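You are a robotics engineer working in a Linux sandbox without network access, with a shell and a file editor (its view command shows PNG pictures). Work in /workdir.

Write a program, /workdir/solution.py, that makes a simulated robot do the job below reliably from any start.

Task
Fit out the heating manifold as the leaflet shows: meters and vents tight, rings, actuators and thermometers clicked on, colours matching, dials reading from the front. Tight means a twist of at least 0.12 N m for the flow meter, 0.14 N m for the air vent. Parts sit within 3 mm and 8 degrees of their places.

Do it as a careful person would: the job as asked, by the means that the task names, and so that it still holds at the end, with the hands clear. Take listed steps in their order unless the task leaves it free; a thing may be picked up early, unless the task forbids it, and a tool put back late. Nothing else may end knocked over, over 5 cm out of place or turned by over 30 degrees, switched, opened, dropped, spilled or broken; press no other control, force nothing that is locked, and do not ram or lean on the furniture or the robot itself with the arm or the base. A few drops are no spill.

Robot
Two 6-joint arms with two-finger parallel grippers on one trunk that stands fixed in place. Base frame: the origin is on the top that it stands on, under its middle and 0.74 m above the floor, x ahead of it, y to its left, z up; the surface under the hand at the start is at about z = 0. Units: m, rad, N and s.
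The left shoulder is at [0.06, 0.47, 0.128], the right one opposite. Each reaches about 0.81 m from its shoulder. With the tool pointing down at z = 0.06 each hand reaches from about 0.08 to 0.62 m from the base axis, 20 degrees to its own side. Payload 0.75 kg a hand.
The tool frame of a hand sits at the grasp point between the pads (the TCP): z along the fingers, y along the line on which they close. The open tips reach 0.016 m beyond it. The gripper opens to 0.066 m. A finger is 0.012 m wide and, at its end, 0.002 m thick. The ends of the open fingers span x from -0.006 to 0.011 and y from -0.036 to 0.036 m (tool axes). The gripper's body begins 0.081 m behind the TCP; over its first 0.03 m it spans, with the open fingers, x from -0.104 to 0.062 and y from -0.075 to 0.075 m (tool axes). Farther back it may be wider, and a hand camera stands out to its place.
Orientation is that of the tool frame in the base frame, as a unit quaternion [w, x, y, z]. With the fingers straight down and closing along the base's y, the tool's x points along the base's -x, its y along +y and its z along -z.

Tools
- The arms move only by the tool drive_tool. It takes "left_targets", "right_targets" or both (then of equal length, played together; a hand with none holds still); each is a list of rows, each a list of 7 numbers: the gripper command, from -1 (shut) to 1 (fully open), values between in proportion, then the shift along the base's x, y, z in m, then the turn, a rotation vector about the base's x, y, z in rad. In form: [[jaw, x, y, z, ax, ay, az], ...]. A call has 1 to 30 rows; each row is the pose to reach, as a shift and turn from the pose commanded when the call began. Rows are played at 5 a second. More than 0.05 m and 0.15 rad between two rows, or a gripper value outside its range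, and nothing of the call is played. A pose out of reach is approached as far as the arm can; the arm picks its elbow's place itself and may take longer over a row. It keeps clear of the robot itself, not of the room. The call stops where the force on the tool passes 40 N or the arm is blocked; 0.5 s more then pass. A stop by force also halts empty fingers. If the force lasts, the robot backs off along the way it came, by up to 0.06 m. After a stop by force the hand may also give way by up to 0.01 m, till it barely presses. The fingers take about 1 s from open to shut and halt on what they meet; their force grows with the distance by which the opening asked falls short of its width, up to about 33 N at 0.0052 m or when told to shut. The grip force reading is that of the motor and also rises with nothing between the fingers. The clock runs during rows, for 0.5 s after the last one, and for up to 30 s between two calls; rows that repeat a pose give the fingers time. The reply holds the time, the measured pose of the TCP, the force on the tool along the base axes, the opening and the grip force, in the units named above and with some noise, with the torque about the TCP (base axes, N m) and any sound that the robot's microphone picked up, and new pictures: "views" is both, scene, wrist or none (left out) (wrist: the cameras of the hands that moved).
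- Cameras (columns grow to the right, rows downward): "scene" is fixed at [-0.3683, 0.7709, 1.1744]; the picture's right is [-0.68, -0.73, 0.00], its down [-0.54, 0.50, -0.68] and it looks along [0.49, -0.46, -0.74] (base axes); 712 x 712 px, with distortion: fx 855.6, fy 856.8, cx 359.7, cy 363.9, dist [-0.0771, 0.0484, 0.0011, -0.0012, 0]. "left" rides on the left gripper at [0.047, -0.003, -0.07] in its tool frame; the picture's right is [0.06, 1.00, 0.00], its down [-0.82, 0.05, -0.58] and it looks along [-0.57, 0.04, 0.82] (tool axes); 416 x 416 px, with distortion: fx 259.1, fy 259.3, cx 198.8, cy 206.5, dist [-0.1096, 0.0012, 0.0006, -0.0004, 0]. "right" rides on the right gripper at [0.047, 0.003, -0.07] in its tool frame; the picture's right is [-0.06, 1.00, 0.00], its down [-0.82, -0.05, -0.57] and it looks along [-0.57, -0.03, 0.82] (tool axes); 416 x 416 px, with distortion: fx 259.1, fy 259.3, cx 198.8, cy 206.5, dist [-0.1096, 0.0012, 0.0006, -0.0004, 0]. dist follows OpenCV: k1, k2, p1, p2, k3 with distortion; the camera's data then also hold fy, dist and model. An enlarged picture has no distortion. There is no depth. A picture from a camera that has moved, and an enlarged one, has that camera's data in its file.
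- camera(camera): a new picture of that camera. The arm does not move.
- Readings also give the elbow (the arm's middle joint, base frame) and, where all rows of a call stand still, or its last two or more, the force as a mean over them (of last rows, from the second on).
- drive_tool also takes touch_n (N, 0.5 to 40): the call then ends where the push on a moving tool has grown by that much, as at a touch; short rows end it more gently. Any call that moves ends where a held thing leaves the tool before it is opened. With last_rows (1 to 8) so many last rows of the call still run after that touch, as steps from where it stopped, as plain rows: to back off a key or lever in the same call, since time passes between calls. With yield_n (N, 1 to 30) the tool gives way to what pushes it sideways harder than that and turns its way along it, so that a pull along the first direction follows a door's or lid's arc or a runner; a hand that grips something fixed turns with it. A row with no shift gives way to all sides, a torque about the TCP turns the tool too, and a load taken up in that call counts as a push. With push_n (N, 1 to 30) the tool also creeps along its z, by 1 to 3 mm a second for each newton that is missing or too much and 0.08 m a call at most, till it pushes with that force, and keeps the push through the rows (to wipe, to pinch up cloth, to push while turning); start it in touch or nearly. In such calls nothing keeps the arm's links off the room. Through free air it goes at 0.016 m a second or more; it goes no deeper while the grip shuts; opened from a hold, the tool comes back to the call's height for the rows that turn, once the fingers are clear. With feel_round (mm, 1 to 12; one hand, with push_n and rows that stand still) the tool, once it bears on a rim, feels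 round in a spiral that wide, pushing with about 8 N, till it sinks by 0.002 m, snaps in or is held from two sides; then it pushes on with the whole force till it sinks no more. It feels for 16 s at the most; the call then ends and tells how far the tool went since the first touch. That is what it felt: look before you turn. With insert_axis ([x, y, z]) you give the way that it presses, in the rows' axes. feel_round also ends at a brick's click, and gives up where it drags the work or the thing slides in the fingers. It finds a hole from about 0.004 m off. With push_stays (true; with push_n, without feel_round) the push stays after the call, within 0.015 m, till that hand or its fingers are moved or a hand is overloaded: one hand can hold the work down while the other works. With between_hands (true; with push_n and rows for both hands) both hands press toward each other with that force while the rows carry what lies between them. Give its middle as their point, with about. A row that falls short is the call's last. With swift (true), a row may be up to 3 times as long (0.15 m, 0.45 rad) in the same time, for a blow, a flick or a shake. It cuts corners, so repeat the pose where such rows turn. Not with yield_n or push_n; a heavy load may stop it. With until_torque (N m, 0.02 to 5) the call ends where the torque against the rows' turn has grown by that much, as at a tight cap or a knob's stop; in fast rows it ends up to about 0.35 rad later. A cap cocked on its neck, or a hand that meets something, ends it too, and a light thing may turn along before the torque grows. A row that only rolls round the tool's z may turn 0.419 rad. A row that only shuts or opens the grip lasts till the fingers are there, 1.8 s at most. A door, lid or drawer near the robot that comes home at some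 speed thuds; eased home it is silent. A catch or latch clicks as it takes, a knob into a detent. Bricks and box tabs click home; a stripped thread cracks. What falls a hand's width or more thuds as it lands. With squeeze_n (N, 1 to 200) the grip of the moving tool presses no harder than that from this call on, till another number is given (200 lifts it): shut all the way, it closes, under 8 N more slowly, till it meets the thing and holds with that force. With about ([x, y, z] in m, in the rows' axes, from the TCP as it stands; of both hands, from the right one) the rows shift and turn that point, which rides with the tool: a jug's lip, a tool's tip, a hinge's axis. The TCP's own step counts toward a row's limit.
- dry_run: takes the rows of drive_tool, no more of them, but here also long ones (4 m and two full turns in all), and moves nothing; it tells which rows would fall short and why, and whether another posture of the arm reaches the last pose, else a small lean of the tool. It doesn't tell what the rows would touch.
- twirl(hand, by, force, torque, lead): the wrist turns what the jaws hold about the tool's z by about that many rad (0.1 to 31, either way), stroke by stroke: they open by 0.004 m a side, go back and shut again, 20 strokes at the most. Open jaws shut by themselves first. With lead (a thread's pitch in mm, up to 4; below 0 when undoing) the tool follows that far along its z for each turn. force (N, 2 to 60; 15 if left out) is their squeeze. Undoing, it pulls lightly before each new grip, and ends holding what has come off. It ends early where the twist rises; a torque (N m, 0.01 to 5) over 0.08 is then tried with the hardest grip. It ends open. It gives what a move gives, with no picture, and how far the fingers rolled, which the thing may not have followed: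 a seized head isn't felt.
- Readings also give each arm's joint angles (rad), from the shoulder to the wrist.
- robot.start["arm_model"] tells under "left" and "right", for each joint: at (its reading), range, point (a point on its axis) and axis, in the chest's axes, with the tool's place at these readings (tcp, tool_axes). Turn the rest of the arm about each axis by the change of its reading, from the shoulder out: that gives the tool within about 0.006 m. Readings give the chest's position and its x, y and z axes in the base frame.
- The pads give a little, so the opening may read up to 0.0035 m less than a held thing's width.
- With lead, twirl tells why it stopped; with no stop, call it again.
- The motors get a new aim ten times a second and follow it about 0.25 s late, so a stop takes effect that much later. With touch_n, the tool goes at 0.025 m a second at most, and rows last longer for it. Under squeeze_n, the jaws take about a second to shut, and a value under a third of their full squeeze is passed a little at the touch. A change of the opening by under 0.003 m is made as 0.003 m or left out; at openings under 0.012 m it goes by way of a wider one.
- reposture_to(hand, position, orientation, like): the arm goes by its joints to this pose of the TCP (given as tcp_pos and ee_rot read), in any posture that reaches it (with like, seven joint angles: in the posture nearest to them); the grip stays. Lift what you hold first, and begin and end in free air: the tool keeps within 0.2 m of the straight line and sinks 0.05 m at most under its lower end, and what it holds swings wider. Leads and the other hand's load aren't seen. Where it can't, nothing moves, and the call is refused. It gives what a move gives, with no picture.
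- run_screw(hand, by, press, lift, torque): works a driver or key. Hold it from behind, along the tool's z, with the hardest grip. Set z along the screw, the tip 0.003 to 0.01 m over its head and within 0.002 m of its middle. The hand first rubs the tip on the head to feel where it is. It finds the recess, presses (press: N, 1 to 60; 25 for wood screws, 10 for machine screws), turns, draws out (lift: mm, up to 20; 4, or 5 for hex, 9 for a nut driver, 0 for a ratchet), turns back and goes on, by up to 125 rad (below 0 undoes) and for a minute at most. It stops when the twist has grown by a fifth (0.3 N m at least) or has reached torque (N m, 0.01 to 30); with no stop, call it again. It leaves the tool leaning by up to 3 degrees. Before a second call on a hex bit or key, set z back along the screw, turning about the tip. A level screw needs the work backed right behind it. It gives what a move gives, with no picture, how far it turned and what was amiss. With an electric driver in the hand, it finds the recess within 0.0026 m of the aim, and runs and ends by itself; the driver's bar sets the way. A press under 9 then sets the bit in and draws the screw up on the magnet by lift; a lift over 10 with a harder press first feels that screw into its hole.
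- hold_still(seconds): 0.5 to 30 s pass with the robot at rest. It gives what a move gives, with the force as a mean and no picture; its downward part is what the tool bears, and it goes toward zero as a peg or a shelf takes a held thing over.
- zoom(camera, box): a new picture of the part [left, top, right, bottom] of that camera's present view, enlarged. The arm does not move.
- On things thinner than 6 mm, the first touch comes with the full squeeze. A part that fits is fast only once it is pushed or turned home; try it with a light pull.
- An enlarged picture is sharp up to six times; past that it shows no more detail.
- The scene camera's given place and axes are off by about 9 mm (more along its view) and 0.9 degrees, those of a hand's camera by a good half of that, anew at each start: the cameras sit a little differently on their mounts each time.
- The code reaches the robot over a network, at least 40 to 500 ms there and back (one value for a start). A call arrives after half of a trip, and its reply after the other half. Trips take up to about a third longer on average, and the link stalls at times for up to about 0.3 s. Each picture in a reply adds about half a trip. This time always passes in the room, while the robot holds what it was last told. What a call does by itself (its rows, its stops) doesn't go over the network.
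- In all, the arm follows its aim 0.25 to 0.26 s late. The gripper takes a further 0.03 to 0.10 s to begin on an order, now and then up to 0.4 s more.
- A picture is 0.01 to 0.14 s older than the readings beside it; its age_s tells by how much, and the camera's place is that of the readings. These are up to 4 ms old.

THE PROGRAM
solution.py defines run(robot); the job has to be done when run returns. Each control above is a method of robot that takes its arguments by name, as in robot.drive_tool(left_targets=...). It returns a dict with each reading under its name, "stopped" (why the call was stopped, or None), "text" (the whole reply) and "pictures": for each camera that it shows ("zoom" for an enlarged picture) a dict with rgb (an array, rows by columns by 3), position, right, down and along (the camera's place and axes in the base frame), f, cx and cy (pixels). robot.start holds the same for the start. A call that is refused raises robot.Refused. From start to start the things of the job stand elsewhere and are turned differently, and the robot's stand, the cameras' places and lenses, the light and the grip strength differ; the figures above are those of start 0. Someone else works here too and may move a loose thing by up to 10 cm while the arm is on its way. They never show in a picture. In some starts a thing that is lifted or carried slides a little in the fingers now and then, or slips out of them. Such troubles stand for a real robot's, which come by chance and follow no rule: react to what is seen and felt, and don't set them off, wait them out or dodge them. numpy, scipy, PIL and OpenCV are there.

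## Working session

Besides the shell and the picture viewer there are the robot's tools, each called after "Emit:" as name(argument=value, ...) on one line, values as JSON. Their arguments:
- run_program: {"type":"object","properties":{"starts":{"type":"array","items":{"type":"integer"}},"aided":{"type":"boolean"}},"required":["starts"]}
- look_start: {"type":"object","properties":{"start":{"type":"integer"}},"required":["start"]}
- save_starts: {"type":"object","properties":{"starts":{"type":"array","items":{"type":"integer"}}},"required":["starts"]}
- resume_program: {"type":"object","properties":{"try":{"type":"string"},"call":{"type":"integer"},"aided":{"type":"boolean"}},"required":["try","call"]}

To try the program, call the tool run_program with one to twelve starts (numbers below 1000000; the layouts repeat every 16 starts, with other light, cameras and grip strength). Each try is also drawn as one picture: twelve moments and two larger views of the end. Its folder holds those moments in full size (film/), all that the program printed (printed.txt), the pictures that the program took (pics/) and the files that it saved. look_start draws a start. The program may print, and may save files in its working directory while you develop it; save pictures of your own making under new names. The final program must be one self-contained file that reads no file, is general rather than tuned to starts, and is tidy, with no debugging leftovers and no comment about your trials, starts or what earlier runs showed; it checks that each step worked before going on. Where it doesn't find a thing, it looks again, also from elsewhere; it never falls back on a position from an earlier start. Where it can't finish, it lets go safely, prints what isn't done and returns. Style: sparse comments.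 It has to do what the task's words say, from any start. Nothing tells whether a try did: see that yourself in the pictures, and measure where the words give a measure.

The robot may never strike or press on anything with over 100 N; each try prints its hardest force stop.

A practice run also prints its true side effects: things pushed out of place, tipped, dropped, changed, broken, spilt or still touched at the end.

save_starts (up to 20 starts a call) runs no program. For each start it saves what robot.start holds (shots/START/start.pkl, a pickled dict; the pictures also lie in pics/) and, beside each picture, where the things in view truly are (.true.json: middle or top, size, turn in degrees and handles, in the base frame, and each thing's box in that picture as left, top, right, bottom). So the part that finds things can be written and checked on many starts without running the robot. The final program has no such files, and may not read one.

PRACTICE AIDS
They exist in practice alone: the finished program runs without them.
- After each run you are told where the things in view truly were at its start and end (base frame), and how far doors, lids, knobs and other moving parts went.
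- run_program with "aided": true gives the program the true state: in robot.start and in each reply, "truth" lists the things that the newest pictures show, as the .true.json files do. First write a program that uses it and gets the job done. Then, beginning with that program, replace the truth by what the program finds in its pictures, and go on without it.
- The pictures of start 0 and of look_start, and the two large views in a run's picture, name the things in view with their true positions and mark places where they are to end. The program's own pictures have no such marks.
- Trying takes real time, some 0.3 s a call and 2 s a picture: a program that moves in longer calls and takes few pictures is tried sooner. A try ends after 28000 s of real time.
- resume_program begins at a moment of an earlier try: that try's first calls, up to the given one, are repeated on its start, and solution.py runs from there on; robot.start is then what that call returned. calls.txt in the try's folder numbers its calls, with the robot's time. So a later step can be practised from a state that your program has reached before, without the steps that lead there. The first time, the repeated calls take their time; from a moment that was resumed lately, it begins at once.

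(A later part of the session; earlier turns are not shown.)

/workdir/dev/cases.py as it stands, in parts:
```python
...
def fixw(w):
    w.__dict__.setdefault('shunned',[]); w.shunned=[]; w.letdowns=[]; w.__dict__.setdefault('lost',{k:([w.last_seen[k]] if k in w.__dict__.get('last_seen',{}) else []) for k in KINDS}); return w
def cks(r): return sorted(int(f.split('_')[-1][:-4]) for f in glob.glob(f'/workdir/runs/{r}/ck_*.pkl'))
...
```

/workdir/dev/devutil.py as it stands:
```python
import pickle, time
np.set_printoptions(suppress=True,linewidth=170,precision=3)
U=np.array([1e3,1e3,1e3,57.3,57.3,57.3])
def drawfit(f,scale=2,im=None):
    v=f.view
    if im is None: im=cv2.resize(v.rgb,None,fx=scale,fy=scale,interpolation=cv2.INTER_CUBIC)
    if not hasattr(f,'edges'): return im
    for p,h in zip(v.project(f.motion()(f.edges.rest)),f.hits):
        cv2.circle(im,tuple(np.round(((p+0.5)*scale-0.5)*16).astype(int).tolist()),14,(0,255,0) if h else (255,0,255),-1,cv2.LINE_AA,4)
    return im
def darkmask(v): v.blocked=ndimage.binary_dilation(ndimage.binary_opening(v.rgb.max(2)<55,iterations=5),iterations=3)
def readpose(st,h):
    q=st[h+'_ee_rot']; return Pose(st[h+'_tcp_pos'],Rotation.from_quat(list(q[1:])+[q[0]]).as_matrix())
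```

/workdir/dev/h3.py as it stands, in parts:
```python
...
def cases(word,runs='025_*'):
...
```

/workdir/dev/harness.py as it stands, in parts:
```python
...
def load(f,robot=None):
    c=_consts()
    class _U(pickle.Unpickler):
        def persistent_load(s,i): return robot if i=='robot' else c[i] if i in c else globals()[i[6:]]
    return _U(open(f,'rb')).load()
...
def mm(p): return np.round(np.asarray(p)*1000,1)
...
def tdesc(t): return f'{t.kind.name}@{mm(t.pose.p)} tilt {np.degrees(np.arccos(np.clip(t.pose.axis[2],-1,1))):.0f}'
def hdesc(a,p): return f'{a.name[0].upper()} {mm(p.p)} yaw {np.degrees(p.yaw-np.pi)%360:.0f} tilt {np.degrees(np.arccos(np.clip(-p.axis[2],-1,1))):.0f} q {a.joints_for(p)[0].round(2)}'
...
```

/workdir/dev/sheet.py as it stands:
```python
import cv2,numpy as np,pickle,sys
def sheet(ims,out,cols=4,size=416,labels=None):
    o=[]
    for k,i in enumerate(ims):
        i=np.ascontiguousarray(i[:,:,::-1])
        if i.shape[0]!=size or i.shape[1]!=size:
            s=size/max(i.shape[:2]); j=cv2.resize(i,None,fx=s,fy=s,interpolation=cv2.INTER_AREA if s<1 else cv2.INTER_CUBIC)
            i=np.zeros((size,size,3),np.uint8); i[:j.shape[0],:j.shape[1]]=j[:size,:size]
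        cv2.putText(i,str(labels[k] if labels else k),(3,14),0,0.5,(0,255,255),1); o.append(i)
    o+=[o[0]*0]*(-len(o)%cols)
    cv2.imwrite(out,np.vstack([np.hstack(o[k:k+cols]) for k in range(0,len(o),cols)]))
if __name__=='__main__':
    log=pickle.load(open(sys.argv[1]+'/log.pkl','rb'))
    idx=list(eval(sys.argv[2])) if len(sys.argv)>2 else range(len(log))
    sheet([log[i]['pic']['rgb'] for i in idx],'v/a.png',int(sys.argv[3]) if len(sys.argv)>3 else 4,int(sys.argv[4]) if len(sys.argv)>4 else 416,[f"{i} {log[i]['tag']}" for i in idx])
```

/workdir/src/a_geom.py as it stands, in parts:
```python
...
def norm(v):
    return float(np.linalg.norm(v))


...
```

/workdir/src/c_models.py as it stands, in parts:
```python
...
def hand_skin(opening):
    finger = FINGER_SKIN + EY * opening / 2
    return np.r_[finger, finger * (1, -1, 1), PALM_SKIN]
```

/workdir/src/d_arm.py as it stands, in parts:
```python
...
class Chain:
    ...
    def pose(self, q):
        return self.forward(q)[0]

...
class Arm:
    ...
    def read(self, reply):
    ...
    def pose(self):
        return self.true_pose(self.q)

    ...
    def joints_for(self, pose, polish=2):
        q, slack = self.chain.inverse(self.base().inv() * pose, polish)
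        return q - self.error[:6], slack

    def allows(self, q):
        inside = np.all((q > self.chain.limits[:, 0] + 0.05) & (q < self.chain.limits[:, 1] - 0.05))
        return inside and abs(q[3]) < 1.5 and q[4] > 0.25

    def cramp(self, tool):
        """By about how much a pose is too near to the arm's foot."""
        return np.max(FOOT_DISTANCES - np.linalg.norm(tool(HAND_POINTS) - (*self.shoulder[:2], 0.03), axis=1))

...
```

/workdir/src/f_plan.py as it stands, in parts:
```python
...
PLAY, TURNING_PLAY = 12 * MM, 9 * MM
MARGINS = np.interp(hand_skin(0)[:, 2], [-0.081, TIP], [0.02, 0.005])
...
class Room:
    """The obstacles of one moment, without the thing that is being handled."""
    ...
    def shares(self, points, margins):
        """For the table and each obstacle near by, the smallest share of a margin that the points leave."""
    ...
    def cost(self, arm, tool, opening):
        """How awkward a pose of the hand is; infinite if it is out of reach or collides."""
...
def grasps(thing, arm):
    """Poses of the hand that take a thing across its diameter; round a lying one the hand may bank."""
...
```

```bash
cd /workdir; ls runs | grep 037; grep -h "permits" runs/037_*/log.txt | cut -c1-330 | head -40; cat dev/k8.py; cat exp/foot.py; cat exp/all.py
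```

```text
037_start1009
037_start1025
037_start1041
037_start1057
037_start1073
037_start1089
037_start1105
037_start1121
[67 149s]    permits True cramp -362.6 R [139.4  22.4  19.5] yaw 105 tilt 0 q [ 1.39  0.7   1.18  0.05  1.26 -0.42] every row is in reach
[68 149s]    permits True cramp 7.1 L [185.1 435.5  18.7] yaw 0 tilt 11 q [ 0.06 -0.31  2.7  -0.03  0.96  0.07] every row is in reach
[71 154s]    permits True cramp 5.2 L [186.8 436.2  18.8] yaw 0 tilt 11 q [ 0.05 -0.31  2.69 -0.03  0.96  0.07] every row is in reach
[85 171s] cpu {'way': 1, 'refine': 4, 'find_furniture': 9, 'route': 1, 'sight': 3, 'guesses': 10, 'survey': 14, 'lookout': 2, 'attempt': 4, 'read_dial': 0, 'search': 10, 'permits': 0, 'choose': 1, 'settle': 0, 'grip': 0, 'check_hold': 0, 'bear': 0, 'set_down': 1}
[84 200s]    permits True cramp -368.4 R [160.   62.5  19.5] yaw 90 tilt 0 q [ 1.38  0.71  1.18  0.06  1.27 -0.17] every row is in reach
[85 200s]    permits True cramp 6.9 L [197.  475.7  18.8] yaw 0 tilt 11 q [ 0.06 -0.31  2.7  -0.03  0.96  0.07] every row is in reach
[89 210s]    permits True cramp 5.5 L [198.2 476.8  18.4] yaw 0 tilt 11 q [ 0.05 -0.3   2.69 -0.03  0.96  0.06] every row is in reach
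[94 216s]    permits True cramp -368.4 R [160.   62.5  19.5] yaw 90 tilt 0 q [ 1.38  0.71  1.18  0.06  1.27 -0.17] every row is in reach
[104 229s] cpu {'way': 1, 'refine': 6, 'find_furniture': 23, 'route': 1, 'sight': 3, 'guesses': 10, 'survey': 13, 'lookout': 2, 'attempt': 4, 'read_dial': 0, 'search': 10, 'permits': 0, 'choose': 1, 'settle': 0, 'grip': 0, 'check_hold': 0, 'bear': 0, 'set_down': 1}
[120 262s]    permits True cramp -361.0 R [141.8  61.8  19.5] yaw 45 tilt 0 q [1.41 0.72 1.16 0.06 1.27 0.64] every row is in reach
[121 262s]    permits False cramp 6.5 L [197.9 472.6  18.7] yaw 0 tilt 11 q [ 0.04 -0.31  2.7  -0.03  0.96  0.06] left hand would fall short: row 14 (row 14: the arm would meet the robot's body; short by 0.016 m and 0.0 rad;
[122 262s]    permits False cramp 4.0 L [200.7 475.7  17.8] yaw 15 tilt 26 q [-0.08 -0.09  2.56  0.05  1.12  0.16] left hand would fall short: row 12, 13, 14 (row 12: the arm would meet the robot's body; short by 0.005 m and 
[123 262s]    permits True cramp -3.0 L [198.2 477.9  19.5] yaw 210 tilt 50 q [-0.27  0.23  2.4   0.15  1.39 -2.98] left hand would fall short: row 9, 10, 11, 12, 13, 14 (row 9: joint 6 at its end (1 is at the shoulder); short
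[124 262s]    permits True cramp 0.8 L [196.7 477.   20.5] yaw 210 tilt 40 q [-0.24  0.08  2.48  0.14  1.28 -2.95] left hand would fall short: row 9, 10, 11, 12, 13, 14 (row 9: joint 6 at its end (1 is at the shoulder); short
[125 262s]    permits False cramp 11.0 L [197.6 470.3  18.7] yaw 345 tilt 11 q [ 0.12 -0.31  2.7  -0.07  0.96 -0.09] left hand would fall short: row 12, 13, 14 (row 12: the arm would meet the robot's body; short by 0.006 m and 
[126 262s]    permits False cramp 13.2 L [197.6 474.9  18.7] yaw 15 tilt 11 q [-0.03 -0.32  2.7   0.02  0.96  0.22] left hand would fall short: row 12, 13, 14 (row 12: the arm would meet the robot's body; short by 0.007 m and 
[132 276s]    permits False cramp 1.9 L [196.  474.5  20.6] yaw 210 tilt 40 q [-0.23  0.08  2.48  0.15  1.27 -2.94] left hand would fall short: row 10, 11, 12, 13, 14 (row 10: the arm would meet the robot's body; short by 0.01
[133 276s]    permits True cramp -361.0 R [141.8  61.8  19.5] yaw 45 tilt 0 q [1.41 0.72 1.16 0.06 1.27 0.64] every row is in reach
[134 276s]    permits False cramp 7.5 L [197.2 470.1  18.8] yaw 0 tilt 11 q [ 0.06 -0.31  2.7  -0.02  0.96  0.08] left hand would fall short: row 14 (row 14: the arm would meet the robot's body; short by 0.022 m and 0.0 rad;
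[135 276s]    permits False cramp 5.1 L [200.  473.2  17.8] yaw 15 tilt 26 q [-0.07 -0.09  2.57  0.05  1.12  0.16] left hand would fall short: row 12, 13, 14 (row 12: the arm would meet the robot's body; short by 0.004 m and 
[136 276s]    permits False cramp -1.8 L [197.6 475.4  19.6] yaw 210 tilt 50 q [-0.26  0.22  2.4   0.16  1.38 -2.98] left hand would fall short: row 11, 12, 13, 14 (row 11: the arm would meet the robot's body; short by 0.01 m a
[137 276s]    permits False cramp 1.9 L [196.  474.5  20.6] yaw 210 tilt 40 q [-0.23  0.08  2.48  0.15  1.27 -2.94] left hand would fall short: row 10, 11, 12, 13, 14 (row 10: the arm would meet the robot's body; short by 0.01
[138 276s]    permits True cramp 1.8 L [200.  467.   17.8] yaw 345 tilt 26 q [ 0.17 -0.08  2.56 -0.09  1.12 -0.04] every row is in reach
[139 276s]    permits False cramp 10.9 L [196.9 467.8  18.8] yaw 345 tilt 11 q [ 0.13 -0.31  2.7  -0.07  0.96 -0.08] left hand would fall short: row 14 (row 14: the arm would meet the robot's body; short by 0.019 m and 0.0 rad;
[140 276s]    permits False cramp 14.2 L [196.9 472.4  18.8] yaw 15 tilt 11 q [-0.01 -0.32  2.7   0.02  0.96  0.23] left hand would fall short: row 12, 13, 14 (row 12: the arm would meet the robot's body; short by 0.009 m and 
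[143 285s]    permits True cramp 1.2 L [201.2 469.1  18.1] yaw 345 tilt 26 q [ 0.16 -0.08  2.56 -0.09  1.12 -0.04] every row is in reach
[148 291s]    permits True cramp -361.0 R [141.8  61.8  19.5] yaw 45 tilt 0 q [1.41 0.72 1.16 0.06 1.27 0.64] every row is in reach
[163 314s] cpu {'way': 2, 'refine': 5, 'find_furniture': 10, 'route': 1, 'sight': 3, 'guesses': 13, 'survey': 19, 'lookout': 5, 'attempt': 7, 'read_dial': 0, 'search': 20, 'permits': 0, 'choose': 2, 'settle': 0, 'grip': 0, 'check_hold': 0, 'bear': 0, 'set_down': 1}
[63 137s]    permits True cramp -355.9 R [140.   22.5  19.5] yaw 90 tilt 0 q [ 1.37  0.66  1.26  0.06  1.23 -0.2 ] every row is in reach
[64 137s]    permits True cramp 6.1 L [181.5 450.   18.7] yaw 0 tilt 11 q [ 0.04 -0.31  2.7  -0.02  0.96  0.07] every row is in reach
[67 142s]    permits True cramp 4.9 L [182.8 449.9  18.7] yaw 0 tilt 11 q [ 0.04 -0.31  2.69 -0.02  0.96  0.07] every row is in reach
[81 160s] cpu {'way': 1, 'refine': 4, 'find_furniture': 6, 'route': 0, 'sight': 3, 'guesses': 10, 'survey': 16, 'lookout': 1, 'attempt': 4, 'read_dial': 0, 'search': 7, 'permits': 0, 'choose': 1, 'settle': 0, 'grip': 0, 'check_hold': 0, 'bear': 0, 'set_down': 1}
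[105 229s]    permits True cramp -360.9 R [159.4  42.4  19.5] yaw 105 tilt 0 q [ 1.4   0.7   1.19  0.05  1.26 -0.45] every row is in reach
[106 229s]    permits False cramp 6.9 L [217.8 456.9  18.8] yaw 0 tilt 11 q [ 0.03 -0.31  2.7  -0.02  0.96  0.08] left hand would fall short: row 14 (row 14: the arm would meet the robot's body; short by 0.014 m and 0.0 rad;
[107 229s]    permits False cramp 4.5 L [220.6 460.   17.8] yaw 15 tilt 26 q [-0.09 -0.09  2.56  0.05  1.12  0.16] left hand would fall short: row 12, 13, 14 (row 12: the arm would meet the robot's body; short by 0.003 m and 
[108 229s]    permits True cramp -2.4 L [218.2 462.2  19.6] yaw 210 tilt 50 q [-0.28  0.23  2.4   0.16  1.38 -2.97] left hand would fall short: row 9, 10, 11, 12, 13, 14 (row 9: joint 6 at its end (1 is at the shoulder); short
[109 229s]    permits False cramp 1.4 L [220.6 453.8  17.8] yaw 345 tilt 26 q [ 0.14 -0.08  2.56 -0.09  1.12 -0.03] left hand would fall short: row 13, 14 (row 13: the arm would meet the robot's body; short by 0.051 m and 0.0 
[110 229s]    permits True cramp 1.3 L [216.6 461.3  20.5] yaw 210 tilt 40 q [-0.26  0.08  2.48  0.15  1.28 -2.94] left hand would fall short: row 9, 10, 11, 12, 13, 14 (row 9: joint 6 at its end (1 is at the shoulder); short
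[111 229s]    permits False cramp 10.6 L [217.5 454.6  18.8] yaw 345 tilt 11 q [ 0.11 -0.31  2.7  -0.07  0.96 -0.08] left hand would fall short: row 12, 13, 14 (row 12: the arm would meet the robot's body; short by 0.003 m and 
[112 229s]    permits False cramp 8.6 L [219.4 450.9  17.8] yaw 330 tilt 26 q [ 0.26 -0.1   2.57 -0.16  1.11 -0.13] left hand would fall short: row 12, 13, 14 (row 12: the arm would meet the robot's body; short by 0.004 m and 
exec(open('/workdir/dev/cases.py').read())
for r,c in (('034_start1009',959),('034_start1009',934),('034_start1006',1166),('027_start14',1048),('027_start9',954)):
    c=max(x for x in cks(r) if x<=c)
    job=load(f'runs/{r}/ck_{c}.pkl'); w=fixw(job.world)
    site=next(s for s in w.sites if not s.done and w.loose(s.kind)); site.mishaps=0
    print(r,[tdesc(t) for t in w.loose(site.kind)])
    for k in range(4):
        t=time.time()
        try: a,g,th=job.choose(site)
        except Mishap as e: print(e); break
        plan=Plan(job.world,job.arms,th,site); hold=g.inv()*th.pose
        c2,tool=plan.onto_site(a,hold)
        if c2==np.inf: c2,tool=plan.onto_table(a,hold)
        print('  ',hdesc(a,g),'r %.0f cramp %.0f cost %.1f'%(1000*norm((g.p-a.shoulder)[:2]),1000*a.cramp(g),plan.room.cost(a,g,plan.opening)),'-> %.1f'%c2,tdesc(Thing(th.kind,tool*hold)),round(time.time()-t,1)); job.world.shunned.append(g)
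def foot(job):
    job.prepare(); w=job.world
    def r(t): return min(norm((t.middle-a.shoulder)[:2]) for a in job.arms)
    t=min([t for t in w.things if t.loose],key=r); log('NEAREST',tdesc(t),mm(r(t)))
    site=next(s for s in w.sites if s.kind is t.kind); r0=r(t)
    loose=World.loose; choose=Job.choose
    def choose2(self,site):
        World.loose=lambda w,kind: [x for x in loose(w,kind) if r(x)<r0+0.004]
        try: return choose(self,site)
        finally: World.loose=loose
    Job.choose=choose2
    for k in range(12):
        if job.active.held: break
        job.attempt(job.fetch,site)
    SUMMARY.append('held %s after %d'%(bool(job.active.held),k))
    for k in range(3):
        if job.active.held: job.attempt(job.deliver,site,True)
def run(robot): devrun(robot,foot)
def run(robot): devrun(robot,Job.run)
```

```bash
cd /workdir; cat dev/harness.py; cat dev/cases.py; cat dev/common.py; cat build.py
```

```text
import os, sys, io, traceback, functools
class Rec:
    """Records every call; keeps pictures as png."""
    def __init__(s,robot,n0=0):
        s._r=robot; s.start=robot.start; s.Refused=robot.Refused; s.n=n0; s.calls=[]; s.t=robot.start.get('t',0); s.truth=robot.start.get('truth'); s.npic=0
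    def __getattr__(s,name):
        if name.startswith('_'): raise AttributeError(name)
        def call(**kw):
            s.n+=1
            try: r=getattr(s._r,name)(**kw)
            except s.Refused as e:
                s.calls.append((s.n,name,kw,('refused',str(e)))); log('REFUSED',name,e); raise
            s.t=r.get('t',s.t)
            if r.get('truth'): s.truth=r['truth']
            s.calls.append((s.n,name,kw,{k:v for k,v in r.items() if k not in('pictures','arm_model')})); s.last=r
            for p in (r.get('pictures') or {}).values(): p['call']=s.n; s.npic+=1
            if r.get('stopped'): log('STOPPED:',r['stopped'])
            if r.get('heard'): log('HEARD',r['heard'])
            return r
        return call
REC=None; SUMMARY=[]; T0=time.time(); LOGF=None
def log(*a):
    line=(f'[{REC.n} {REC.t:.0f}s] ' if REC else '')+' '.join(str(x) for x in a)
    if LOGF: LOGF.write(line+'\n'); LOGF.flush()
    else: print(line)
def pack(r):
    r=dict(r)
    if r.get('pictures'):
        r['pictures']={k:{**p,'rgb':cv2.imencode('.png',np.asarray(p['rgb']),[cv2.IMWRITE_PNG_COMPRESSION,1])[1]} for k,p in r['pictures'].items()}
    return r
def unpack(r):
    r=dict(r)
    if r.get('pictures'): r['pictures']={k:{**p,'rgb':cv2.imdecode(p['rgb'],1)} for k,p in r['pictures'].items()}
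    return r
def _consts():
    c={'kind:'+k.name:k for k in KINDS}
    c.update({n:globals()[n] for n in ('TRAY','EASEL','TRUNK','ARM_BASE')}); c.update({f'finger{s}':f for s,f in FINGERS.items()}); return c
class _P(pickle.Pickler):
    def __init__(s,h): super().__init__(h); s.ids={id(v):k for k,v in _consts().items()}
    def persistent_id(s,o):
        if isinstance(o,Rec) or type(o).__name__=='Replay': return 'robot'
        if isinstance(o,type) and globals().get(o.__name__) is o: return 'class:'+o.__name__
        return s.ids.get(id(o))
def dump(o,f):
    with open(f,'wb') as h: _P(h).dump(o)
def load(f,robot=None):
    c=_consts()
    class _U(pickle.Unpickler):
        def persistent_load(s,i): return robot if i=='robot' else c[i] if i in c else globals()[i[6:]]
    return _U(open(f,'rb')).load()
def _vget(s):
    d={k:v for k,v in s.__dict__.items() if k not in('image','tones','rgb','blocked')}
    d['png']=cv2.imencode('.png',s.rgb,[cv2.IMWRITE_PNG_COMPRESSION,3])[1]; return d
def _vset(s,d):
    s.__dict__.update(d)
    if 'png' in d:
        s.rgb=cv2.imdecode(s.__dict__.pop('png'),1); s.image=s.rgb.astype(np.float32); s.blocked=np.zeros(s.rgb.shape[:2],bool)
        s.tones=balanced(s.image)
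View.__getstate__=_vget; View.__setstate__=_vset
_vinit=View.__init__
def _v2(s,p): _vinit(s,p); s.call=p.get('call',0)
View.__init__=_v2
def P6(d): return np.round(d*U,1)
def mm(p): return np.round(np.asarray(p)*1000,1)
def wrapm(cls,name,before=None,after=None):
    f=getattr(cls,name) if isinstance(cls,type) else cls[name]
    @functools.wraps(f)
    def g(*a,**k):
        if before: before(*a,**k)
        t=time.process_time(); r=f(*a,**k); CPU[name]=CPU.get(name,0)+time.process_time()-t
        if after: after(r,*a,**k)
        return r
    setattr(cls,name,g) if isinstance(cls,type) else cls.__setitem__(name,g)
CPU={}
def tdesc(t): return f'{t.kind.name}@{mm(t.pose.p)} tilt {np.degrees(np.arccos(np.clip(t.pose.axis[2],-1,1))):.0f}'
def hdesc(a,p): return f'{a.name[0].upper()} {mm(p.p)} yaw {np.degrees(p.yaw-np.pi)%360:.0f} tilt {np.degrees(np.arccos(np.clip(-p.axis[2],-1,1))):.0f} q {a.joints_for(p)[0].round(2)}'
def tru(thing,arm=None):
    T=REC.truth; T=T.get('things') if isinstance(T,dict) else T
    arm=arm or JOB[0].active
    if not T or arm is None: return ''
    key=thing.kind.name.split()[-1]; c=[(arm.base()(t['centre'])-thing.middle,t) for t in T if key in t['name'] and 'centre' in t]
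    if not c: return ''
    d,t=min(c,key=lambda x:norm(x[0]))
    return f"TRUE{mm(d)} tilt {t.get('tilt')} z {t['centre'][2]}" if norm(d)<0.3 else ''
JOB=[None]; COUNT=[]
def instrument():
    os.makedirs('v',exist_ok=True)
    def ck(job,site,*a):
        dump(job,f'ck_{REC.n}.pkl'); log('=====',site.name,f'real {time.time()-T0:.0f}')
    wrapm(Job,'fit',ck,lambda r,job,site: (log('done' if site.done else 'NOT DONE',site.name),site.done or SUMMARY.append('NOT DONE '+site.name)))
    def step(job,f,*a):
        if f.__name__ in('fetch','deliver','fasten'): dump(job,f'ck_{REC.n}.pkl'); log('--',f.__name__)
    wrapm(Job,'attempt',step)
    wrapm(Job,'recover',lambda job,arm: (log('MISHAP','w',mm(arm.width),hdesc(arm,arm.pose)),COUNT.append(1)))
    LAST=[None]; mi=Mishap.__init__
    def m2(s,*a): mi(s,*a); LAST[0]=a
    Mishap.__init__=m2
    wrapm(Job,'choose',None,lambda r,*a: log('choose',tdesc(r[2]),hdesc(r[0],r[1])))
    wrapm(Job,'search',lambda job,kinds,*a: log('search',[(k.name,job.world.missing(k)) for k in kinds if job.world.missing(k)]),
          lambda r,job,kinds,*a: log('searched, missing',[(k.name,job.world.missing(k)) for k in kinds if job.world.missing(k)]))
    S={}
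    def s0(w,view,hand):
        S['t']=list(w.things); dump((w,view,hand),f'v/{view.call}.pkl')
    def s1(r,w,view,hand):
        for t in S['t']:
            if t not in w.things: log('   gone',tdesc(t),'view',view.call)
        for t in w.things:
            if t not in S['t']: log('   found',tdesc(t),'view',view.call,f'range {t.range:.2f}')
    wrapm(World,'lose',lambda w,t: log('   lose',tdesc(t)))
    wrapm(World,'survey',s0,s1); wrapm(World,'guesses'); wrapm(globals(),'route'); wrapm(globals(),'lookout'); wrapm(Arm,'way')
    wrapm(World,'find_furniture',None,lambda r,w,v,d: (log('furniture',round(w.easel_proof),[(mm(p.p)[:2],round(p.yaw,2)) for _,p in w.furniture()]),dump(v,'v/scene.pkl')))
    wrapm(World,'read_dial',None,lambda r,*a: log('   dial',r if r is None else round(np.degrees(r),1)))
    wrapm(World,'check_site',lambda w,view,site,hand: dump((w,view,hand,w.sites.index(site)),f'v/{view.call}s.pkl'),lambda r,w,v,site,hand: log('   site',r,site.thing and mm(site.thing.pose.p[2]),FITS[-1],tru(site.thing)))
    def sg0(a,view,*x,**k): S['cam']=a.camera_model(view.q)[0]
    def sg1(r,a,view,*x,**k):
        if not r or len(a.sightings)<9 or norm(view.pose.p-S['cam'].p)>0.001: log('   sight',r,FITS[-1],'cam change',P6(view.pose.minus(S['cam'])),'local',mm(a.local))
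    wrapm(Arm,'sight',sg0,sg1)
    FITS=[]
    wrapm(Fit,'refine',None,lambda r,f,*a,**k: FITS.append(f'{f.count}/{f.share:.2f}') or FITS.__delitem__(slice(0,-5)))
    def h0(job,a,view): S['hold']=a.hold; dump((job.world,view,a),f'v/{view.call}h.pkl')
    wrapm(Job,'check_hold',h0,lambda r,job,a,view: log('   hold',FITS[-2:],'change',P6(a.hold.minus(S['hold'])),'slant',round(np.degrees(slant(a.hold)),1),'w',mm(a.width),tru(a.held,a)))
    def st0(a,*x,**k): S['n']=REC.n
    wrapm(Arm,'settle',st0,lambda r,a,goal,tol,*x: log('   settle',mm(r),'of',mm(tol),'in',REC.n-S['n']))
    def b1(r,a,goal,force=0,**k):
        log('   bear',force,'miss',mm(a.pose.p-goal.p),'F',a.force,('origin z %.1f'%((a.pose*a.hold).p[2]*1000)) if a.held else '')
    wrapm(Arm,'bear',None,b1)
    TW=[]
    wrapm(Arm,'roll',None,lambda r,a,by: TW.append(('%d' if by>.2 else '(%d)')%round(r*100)) if by>0 else None)
    def g1(r,a,o):
        if o==0: log('   shut',mm(a.width))
        elif TW: log('   twists',*TW,'z',mm(a.pose.p[2])); TW.clear()
    wrapm(Arm,'grip',None,g1)
    def pm(r,a,tool,op):
        if REC.calls and REC.calls[-1][1]=='dry_run' and S.get('dry')!=REC.n: S['dry']=REC.n; log('   permits',r,'cramp',mm(a.cramp(tool)),hdesc(a,tool),str(REC.calls[-1][3].get('text'))[:110])
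    wrapm(Arm,'permits',None,pm)
    wrapm(Job,'set_down',lambda job,a,goal: log('   set down',mm(goal.p),hdesc(a,goal*a.hold.inv())))
    wrapm(Job,'insert',lambda job,a,site,goal: log('   insert',mm(goal.p),hdesc(a,goal*a.hold.inv())))
def devrun(robot,main,ck=None):
    global REC,LOGF
    REC=Rec(robot,int(ck.split('_')[-1][:-4]) if ck else 0); LOGF=open('log.txt','w'); instrument()
    globals()['print']=lambda *a,**k: log('PRINT',*a) if not k else __import__('builtins').print(*a,**k)
    try:
        JOB[0]=load(ck,REC) if ck else Job(REC); main(JOB[0])
    except Exception: traceback.print_exc(file=sys.stdout); traceback.print_exc(file=LOGF)
    finally:
        pickle.dump((pack(robot.start),REC.calls),open('calls.pkl','wb'))
        log('cpu',{k:round(v) for k,v in CPU.items()})
        print(f'calls {REC.n} pics {REC.npic} sim {REC.t:.0f}s real {time.time()-T0:.0f}s cpu {time.process_time():.0f}s mishaps {len(COUNT)}',*SUMMARY,file=sys.stdout)
exec(open('/workdir/dev/common.py').read())
import os,re
Arm.permits=lambda a,tool,op: a.cramp(tool)<0.0
def fixw(w):
    w.__dict__.setdefault('shunned',[]); w.shunned=[]; w.letdowns=[]; w.__dict__.setdefault('lost',{k:([w.last_seen[k]] if k in w.__dict__.get('last_seen',{}) else []) for k in KINDS}); return w
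def cks(r): return sorted(int(f.split('_')[-1][:-4]) for f in glob.glob(f'/workdir/runs/{r}/ck_*.pkl'))
def stuck(pat):
    """(run, call, job, site, thing) for each first 'cannot be taken' of a thing that had been found"""
    for f in sorted(glob.glob(f'/workdir/runs/{pat}*/log.txt')):
        r=f.split('/')[-2]; L=open(f).read().split('\n'); seen=[]
        for i,l in enumerate(L):
            if 'can be taken' not in l or ' lose ' not in L[i-1]: continue
            m=re.search(r'\[(\d+) .*lose (.*?)@\[(.*?)\] tilt (\d+)',L[i-1]); p=np.array(m[3].split(),float)/1000
            if any(norm(p-q)<0.015 for q in seen): continue
            seen.append(p); n=int(m[1])
            job=load(f'/workdir/runs/{r}/ck_{max(c for c in cks(r) if c<=n)}.pkl')
            w=job.world
            if not any(norm(t.pose.p-p)<0.004 for t in w.things):
                c=max(c for c in (int(os.path.basename(g)[:-4]) for g in glob.glob(f'/workdir/runs/{r}/v/*[0-9].pkl')) if c<=n)
                w,view,hand=load(f'/workdir/runs/{r}/v/{c}.pkl'); w.survey(view,hand); job.world=w
            t=min(w.things,key=lambda t:norm(t.pose.p-p))
            if norm(t.pose.p-p)>0.004: print('??',r,n); continue
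            yield r,n,job,next(s for s in fixw(w).sites if s.kind is t.kind and not s.done),t
def topview(job,t,size=330,span=0.36):
    w=job.world; eye=t.middle+EZ*3; g=(np.arange(size)/size-0.5)*span
    pts=np.stack(np.meshgrid(-g,-g,indexing='ij'),-1).reshape(-1,2); d=np.c_[pts,np.full(len(pts),-3.0)]; d/=np.linalg.norm(d,axis=1)[:,None]
    depth,stuff,own=cast(w.bodies()+w.robot,eye,d)
    im=np.array([c[1] for c in COLOURS.values()],np.uint8)[stuff].reshape(size,size,3).copy()
    cv2.circle(im,(size//2,size//2),int(0.045/span*size),(0,255,0),1); return im
import sys,pickle,json,glob,time; sys.path.insert(0,'/workdir/dev')
for _f in sorted(glob.glob('/workdir/src/[a-y]_*.py')): exec(compile(open(_f).read(),_f,'exec'))
from sheet import sheet
exec(open('/workdir/dev/devutil.py').read())
def loadpic(base):
    p=json.load(open(base+'.json')); p['rgb']=cv2.imread(base+'.png')[:,:,::-1].copy(); return p
exec(open('/workdir/dev/harness.py').read())
def loadcalls(run):
    st,calls=pickle.load(open(f'/workdir/runs/{run}/calls.pkl','rb')); return unpack(st),calls
#!/usr/bin/env python
"""build.py [exp/foo.py] : dev build;  build.py --final : plain concatenation"""
import sys,glob
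src=''.join(open(f).read() for f in sorted(glob.glob('/workdir/src/[a-z]_*.py')))
if '--final' not in sys.argv:
    src+='\n\n'+open('/workdir/dev/sheet.py').read().split("if __name__")[0]+open('/workdir/dev/devutil.py').read()+'\n'+open('/workdir/dev/harness.py').read()
    for f in sys.argv[1:]: src+='\n\n'+open(f).read()
compile(src,'solution.py','exec')
open('/workdir/solution.py','w').write(src); print(len(src.splitlines()),'lines')
```

```bash
cd /workdir; export OMP_NUM_THREADS=1 OPENBLAS_NUM_THREADS=1; cat > dev/k12.py <<'E'
exec(open('/workdir/dev/cases.py').read())
r='037_start1041'; c=cks(r)[0]
job=load(f'runs/{r}/ck_{c}.pkl'); w=fixw(job.world)
a=job.arms[0]
t=min([t for t in w.things if t.loose],key=lambda t:norm((t.middle-a.shoulder)[:2])); print(tdesc(t),mm(t.pose.p-a.shoulder))
room=Room(w,t); op=t.kind.width+PLAY
for g in grasps(t,a):
    if a.cramp(g)<0.015:
        q,slack=a.joints_for(g,0); sh=room.shares(g(hand_skin(op)),MARGINS)
        print(hdesc(a,g),'cramp %.1f'%(1000*a.cramp(g)),a.allows(q),sh.round(2),'cost %.1f'%room.cost(a,g,op))
print(a.chain.limits)
E
python dev/k12.py; for r in runs/037_*; do echo $r; grep -E "found|search" $r/log.txt | cut -c1-100 | tail -5; done
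```

```text
lock collar@[189.1 472.6  -0.8] tilt 0 [ 121.4   -5.  -129.8]
L [194.8 472.6  18.7] yaw 0 tilt 0 q [ 0.05 -0.51  2.82 -0.03  0.84  0.08] cramp 14.4 True [ 0.37  1.    1.    1.   -0.  ] cost inf
L [197.9 472.6  18.7] yaw 0 tilt 11 q [ 0.04 -0.31  2.7  -0.03  0.96  0.06] cramp 6.5 True [0.35 1.   1.   1.   1.   1.   1.   0.97] cost 5.6
L [201.1 472.6  17.8] yaw 0 tilt 26 q [ 0.04 -0.08  2.55 -0.02  1.12  0.06] cramp -2.6 True [0.23 0.87 1.   1.   0.15 0.2  1.  ] cost 8.7
L [203.3 472.6  15.8] yaw 0 tilt 40 q [ 0.03  0.14  2.42 -0.02  1.29  0.05] cramp -10.3 True [ 0.13 -0.57  1.    1.    1.   -0.51  0.71  1.  ] cost inf
L [197.6 474.9  18.7] yaw 15 tilt 11 q [-0.03 -0.32  2.7   0.02  0.96  0.22] cramp 13.2 True [0.35 1.   1.   1.   1.   1.   1.   0.75] cost 7.2
L [200.7 475.7  17.8] yaw 15 tilt 26 q [-0.08 -0.09  2.56  0.05  1.12  0.16] cramp 4.0 True [0.23 0.87 1.   1.   1.   1.   1.  ] cost 5.9
L [202.9 476.3  15.8] yaw 15 tilt 40 q [-0.11  0.13  2.43  0.06  1.28  0.12] cramp -3.7 True [0.13 0.46 1.   1.   1.   1.   1.   1.   1.   1.  ] cost inf
L [199.5 478.6  17.8] yaw 30 tilt 26 q [-0.2  -0.1   2.58  0.12  1.11  0.25] cramp 11.5 True [0.23 1.   1.   1.   1.   1.   1.   1.  ] cost 7.4
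L [201.4 479.7  15.8] yaw 30 tilt 40 q [-0.25  0.11  2.46  0.14  1.27  0.19] cramp 4.1 True [0.13 1.   1.   1.   1.   1.   1.   1.  ] cost inf
L [199.2 482.7  15.8] yaw 45 tilt 40 q [-0.39  0.09  2.5   0.22  1.24  0.25] cramp 13.0 True [0.13 1.   1.   1.   1.  ] cost inf
L [194.3 463.4  19.5] yaw 120 tilt 50 q [ 0.64  0.18  2.48 -0.36  1.32  2.98] cramp 13.7 True [0.17 0.74 1.   1.   1.   0.48 0.97 1.   1.   0.84 1.   0.52 0.51] cost 11.9
L [193.  468.7  20.9] yaw 135 tilt 26 q [ 0.37 -0.16  2.62 -0.24  1.1   2.89] cramp 13.3 True [ 0.29  1.    1.    1.    1.    1.    1.    1.    1.    1.    0.89 -1.42] cost inf
L [195.3 466.4  20.5] yaw 135 tilt 40 q [ 0.45  0.06  2.5  -0.27  1.26  2.98] cramp 6.9 True [0.22 0.86 1.   1.   1.   1.   1.   1.   1.   1.   0.96 0.97 0.29] cost 9.1
L [196.5 465.1  19.5] yaw 135 tilt 50 q [ 0.49  0.21  2.43 -0.28  1.36  3.03] cramp 3.5 False [ 0.17  0.56  1.    1.    1.    1.    1.    1.    1.    0.02 -0.02  1.    1.  ] cost inf
L [190.6 471.7  20.1] yaw 150 tilt 11 q [ 0.18 -0.36  2.73 -0.12  0.97  2.87] cramp 14.7 True [ 0.37  1.    1.    1.    1.   -1.96] cost inf
L [193.8 469.8  20.9] yaw 150 tilt 26 q [ 0.26 -0.13  2.59 -0.16  1.12  2.99] cramp 5.1 True [ 0.29  1.    1.    1.    1.    1.    1.    1.    1.   -0.41] cost inf
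L [196.7 468.2  20.5] yaw 150 tilt 40 q [ 0.31  0.09  2.47 -0.18  1.28  3.05] cramp -1.9 False [0.22 1.   1.   1.   1.   1.   1.   1.   0.99 1.   1.  ] cost inf
L [198.2 467.3  19.5] yaw 150 tilt 50 q [ 0.33  0.23  2.39 -0.19  1.39  3.08] cramp -5.7 False [0.17 0.83 1.   1.   1.   1.   1.   1.   0.02 0.37 1.  ] cost inf
L [190.7 472.2  20.1] yaw 165 tilt 11 q [ 0.11 -0.35  2.72 -0.07  0.97  3.04] cramp 10.0 False [ 0.37  1.    1.    1.   -1.45] cost inf
L [194.4 471.2  20.9] yaw 165 tilt 26 q [ 0.15 -0.12  2.58 -0.09  1.13  3.09] cramp -2.3 False [0.29 1.   1.   1.   1.   1.   1.   1.   1.   0.16] cost inf
L [197.5 470.3  20.5] yaw 165 tilt 40 q [ 0.17  0.1   2.45 -0.1   1.3   3.12] cramp -9.5 False [0.22 1.   1.   1.   1.   1.   1.   0.96 1.   1.  ] cost inf
L [199.3 469.9  19.5] yaw 165 tilt 50 q [ 0.18  0.24  2.36 -0.11  1.41  3.13] cramp -13.4 False [0.17 1.   0.44 0.93 1.   1.   0.02 0.31 1.  ] cost inf
L [190.8 472.6  20.1] yaw 180 tilt 11 q [ 0.05 -0.34  2.72 -0.03  0.97 -3.08] cramp 7.1 False [ 0.37  1.    1.    1.   -1.3 ] cost inf
L [194.6 472.6  20.9] yaw 180 tilt 26 q [ 0.04 -0.11  2.57 -0.02  1.14 -3.09] cramp -6.7 False [0.29 1.   1.   1.   1.   0.24] cost inf
L [197.8 472.6  20.5] yaw 180 tilt 40 q [ 0.03  0.11  2.44 -0.02  1.3  -3.09] cramp -13.8 False [0.22 1.   1.   1.   0.99 0.96 1.  ] cost inf
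L [197.  472.6  19.5] yaw 180 tilt 50 q [ 0.03  0.24  2.37 -0.02  1.41 -3.09] cramp -15.0 False [ 0.17  0.75  1.    1.    0.02 -0.02  1.  ] cost inf
L [190.7 473.1  20.1] yaw 195 tilt 11 q [-0.02 -0.35  2.72  0.02  0.97 -2.91] cramp 11.4 True [ 0.37  1.    1.    1.   -1.55] cost inf
L [194.4 474.   20.9] yaw 195 tilt 26 q [-0.07 -0.12  2.58  0.05  1.13 -2.98] cramp -0.1 True [0.29 1.   1.   1.   1.   1.   1.   0.05] cost inf
L [197.5 474.9  20.5] yaw 195 tilt 40 q [-0.1   0.1   2.45  0.06  1.29 -3.02] cramp -7.3 False [0.22 0.72 1.   1.   1.   1.   1.   1.  ] cost inf
L [199.3 475.3  19.5] yaw 195 tilt 50 q [-0.12  0.24  2.37  0.07  1.41 -3.03] cramp -11.1 False [0.17 0.33 1.   1.   1.   1.   1.  ] cost inf
L [193.8 475.4  20.9] yaw 210 tilt 26 q [-0.19 -0.14  2.6   0.12  1.12 -2.88] cramp 7.6 True [ 0.29  1.    1.    1.    1.    1.    1.    1.   -0.7 ] cost inf
L [196.7 477.   20.5] yaw 210 tilt 40 q [-0.24  0.08  2.48  0.14  1.28 -2.95] cramp 0.8 True [0.22 1.   1.   1.   1.   1.   1.   0.99] cost 6.2
L [198.2 477.9  19.5] yaw 210 tilt 50 q [-0.27  0.23  2.4   0.15  1.39 -2.98] cramp -3.0 True [0.17 1.   1.   1.   1.  ] cost 6.1
L [195.3 478.8  20.5] yaw 225 tilt 40 q [-0.38  0.05  2.52  0.22  1.25 -2.88] cramp 9.9 True [0.22 1.   1.   1.   1.   0.97 0.  ] cost inf
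L [196.5 480.1  19.5] yaw 225 tilt 50 q [-0.42  0.2   2.44  0.24  1.35 -2.93] cramp 6.6 True [0.17 1.   1.   1.   1.   1.  ] cost 8.0
L [199.2 462.5  15.8] yaw 315 tilt 40 q [ 0.46  0.09  2.49 -0.26  1.25 -0.15] cramp 10.1 True [ 0.13 -0.58  1.    1.    1.    1.    1.    1.    1.   -0.59  0.38  1.    1.  ] cost inf
L [199.5 466.6  17.8] yaw 330 tilt 26 q [ 0.27 -0.1   2.58 -0.16  1.11 -0.14] cramp 9.1 True [0.23 1.   1.   1.   1.   1.   1.   1.   1.   1.   1.   1.  ] cost 6.9
L [201.4 465.5  15.8] yaw 330 tilt 40 q [ 0.32  0.12  2.45 -0.18  1.27 -0.09] cramp 1.5 True [ 0.13 -0.15  1.    1.    1.    1.    1.    1.    0.03  0.52  1.    1.    1.    1.    1.    1.    1.    1.    0.75  1.    1.  ] cost inf
L [197.6 470.3  18.7] yaw 345 tilt 11 q [ 0.12 -0.31  2.7  -0.07  0.96 -0.09] cramp 11.0 True [0.35 1.   1.   1.   1.   1.   1.   1.   1.   0.87] cost 6.6
L [200.7 469.5  17.8] yaw 345 tilt 26 q [ 0.16 -0.08  2.56 -0.09  1.12 -0.04] cramp 1.8 True [0.23 1.   0.97 1.   1.   1.   0.44 0.93 1.  ] cost 6.4
L [202.9 468.9  15.8] yaw 345 tilt 40 q [ 0.18  0.13  2.43 -0.1   1.29 -0.02] cramp -6.0 True [ 0.13 -0.06 -0.25  0.25  1.    1.    1.    1.    1.    1.    1.    1.   -0.05  0.68  1.  ] cost inf
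[[-3.054  3.054]
 [-1.815  1.222]
 [ 0.035  3.107]
 [-3.054  3.054]
 [-1.833  2.199]
 [-3.054  3.054]]
runs/037_start1009
[49 105s]    found orange actuator@[ 230.6 -456.1    0.1] tilt 0 view 49 range 0.26
[61 136s]    found yellow actuator@[ 130.3 -325.2    0.1] tilt 0 view 61 range 0.23
[66 149s]    found lock collar@[176.3 435.5  -0.7] tilt 0 view 66 range 0.27
[66 149s] searched, missing []
[85 171s] cpu {'way': 1, 'refine': 4, 'find_furniture': 9, 'route': 1, 'sight': 3, 'guesses': 10, 's
runs/037_start1025
[59 145s]    found orange actuator@[ 245.5 -415.3    0.2] tilt 0 view 59 range 0.24
[76 184s]    found lock collar@[188.2 475.7  -0.7] tilt 0 view 76 range 0.25
[83 200s]    found purple actuator@[ 353.5 -393.6    0.1] tilt 0 view 83 range 0.25
[83 200s] searched, missing []
[104 229s] cpu {'way': 1, 'refine': 6, 'find_furniture': 23, 'route': 1, 'sight': 3, 'guesses': 10, 
runs/037_start1041
[54 117s]    found orange actuator@[ 237.2 -420.9    0.3] tilt 0 view 54 range 0.24
[61 133s]    found lock collar@[189.1 472.6  -0.8] tilt 0 view 61 range 0.26
[119 262s]    found purple actuator@[ 345.2 -400.5    0.1] tilt 0 view 119 range 0.24
[119 262s] searched, missing []
[163 314s] cpu {'way': 2, 'refine': 5, 'find_furniture': 10, 'route': 1, 'sight': 3, 'guesses': 13, 
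runs/037_start1057
[56 120s]    found yellow actuator@[ 115.5 -312.2    0. ] tilt 0 view 56 range 0.33
[59 126s]    found lock collar@[150.2 359.2  -0.5] tilt 0 view 59 range 0.45
[62 137s]    found lock collar@[172.7 450.   -0.8] tilt 0 view 62 range 0.26
[62 137s] searched, missing []
[81 160s] cpu {'way': 1, 'refine': 4, 'find_furniture': 6, 'route': 0, 'sight': 3, 'guesses': 10, 's
runs/037_start1073
[59 127s]    found lock collar@[184.7 364.7  -0.6] tilt 0 view 59 range 0.45
[63 138s]    found lock collar@[209.  456.9  -0.7] tilt 0 view 63 range 0.26
[104 229s]    found purple actuator@[ 346.2 -418.8    0.2] tilt 0 view 104 range 0.25
[104 229s] searched, missing []
[143 277s] cpu {'way': 2, 'refine': 4, 'find_furniture': 9, 'route': 1, 'sight': 3, 'guesses': 12, '
runs/037_start1089
[57 126s]    found lock collar@[166.3 379.4  -0.8] tilt 0 view 57 range 0.26
[60 130s]    found yellow actuator@[ 143.  -290.8    0.3] tilt 0 view 60 range 0.39
[107 227s]    found lock collar@[186.3 473.1  -0.7] tilt 0 view 107 range 0.31
[107 227s] searched, missing []
[132 253s] cpu {'way': 2, 'refine': 5, 'find_furniture': 10, 'route': 1, 'sight': 3, 'guesses': 13, 
runs/037_start1105
[61 111s]    found lock collar@[165.3 343.8  -0.7] tilt 0 view 61 range 0.31
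[77 143s]    found lock collar@[187.2 435.9  -0.7] tilt 0 view 77 range 0.26
[86 158s]    found purple actuator@[ 339.2 -436.1   -0. ] tilt 0 view 86 range 0.26
[86 158s] searched, missing []
[125 202s] cpu {'way': 2, 'refine': 4, 'find_furniture': 9, 'route': 1, 'sight': 3, 'guesses': 10, '
runs/037_start1121
[89 202s] searched, missing []
[114 232s] search [('lock collar', 1)]
[116 237s]    found lock collar@[206.2 409.1  -0.8] tilt 0 view 116 range 0.25
[116 237s] searched, missing []
[146 272s] cpu {'way': 2, 'refine': 4, 'find_furniture': 9, 'route': 1, 'sight': 3, 'guesses': 11, '
```

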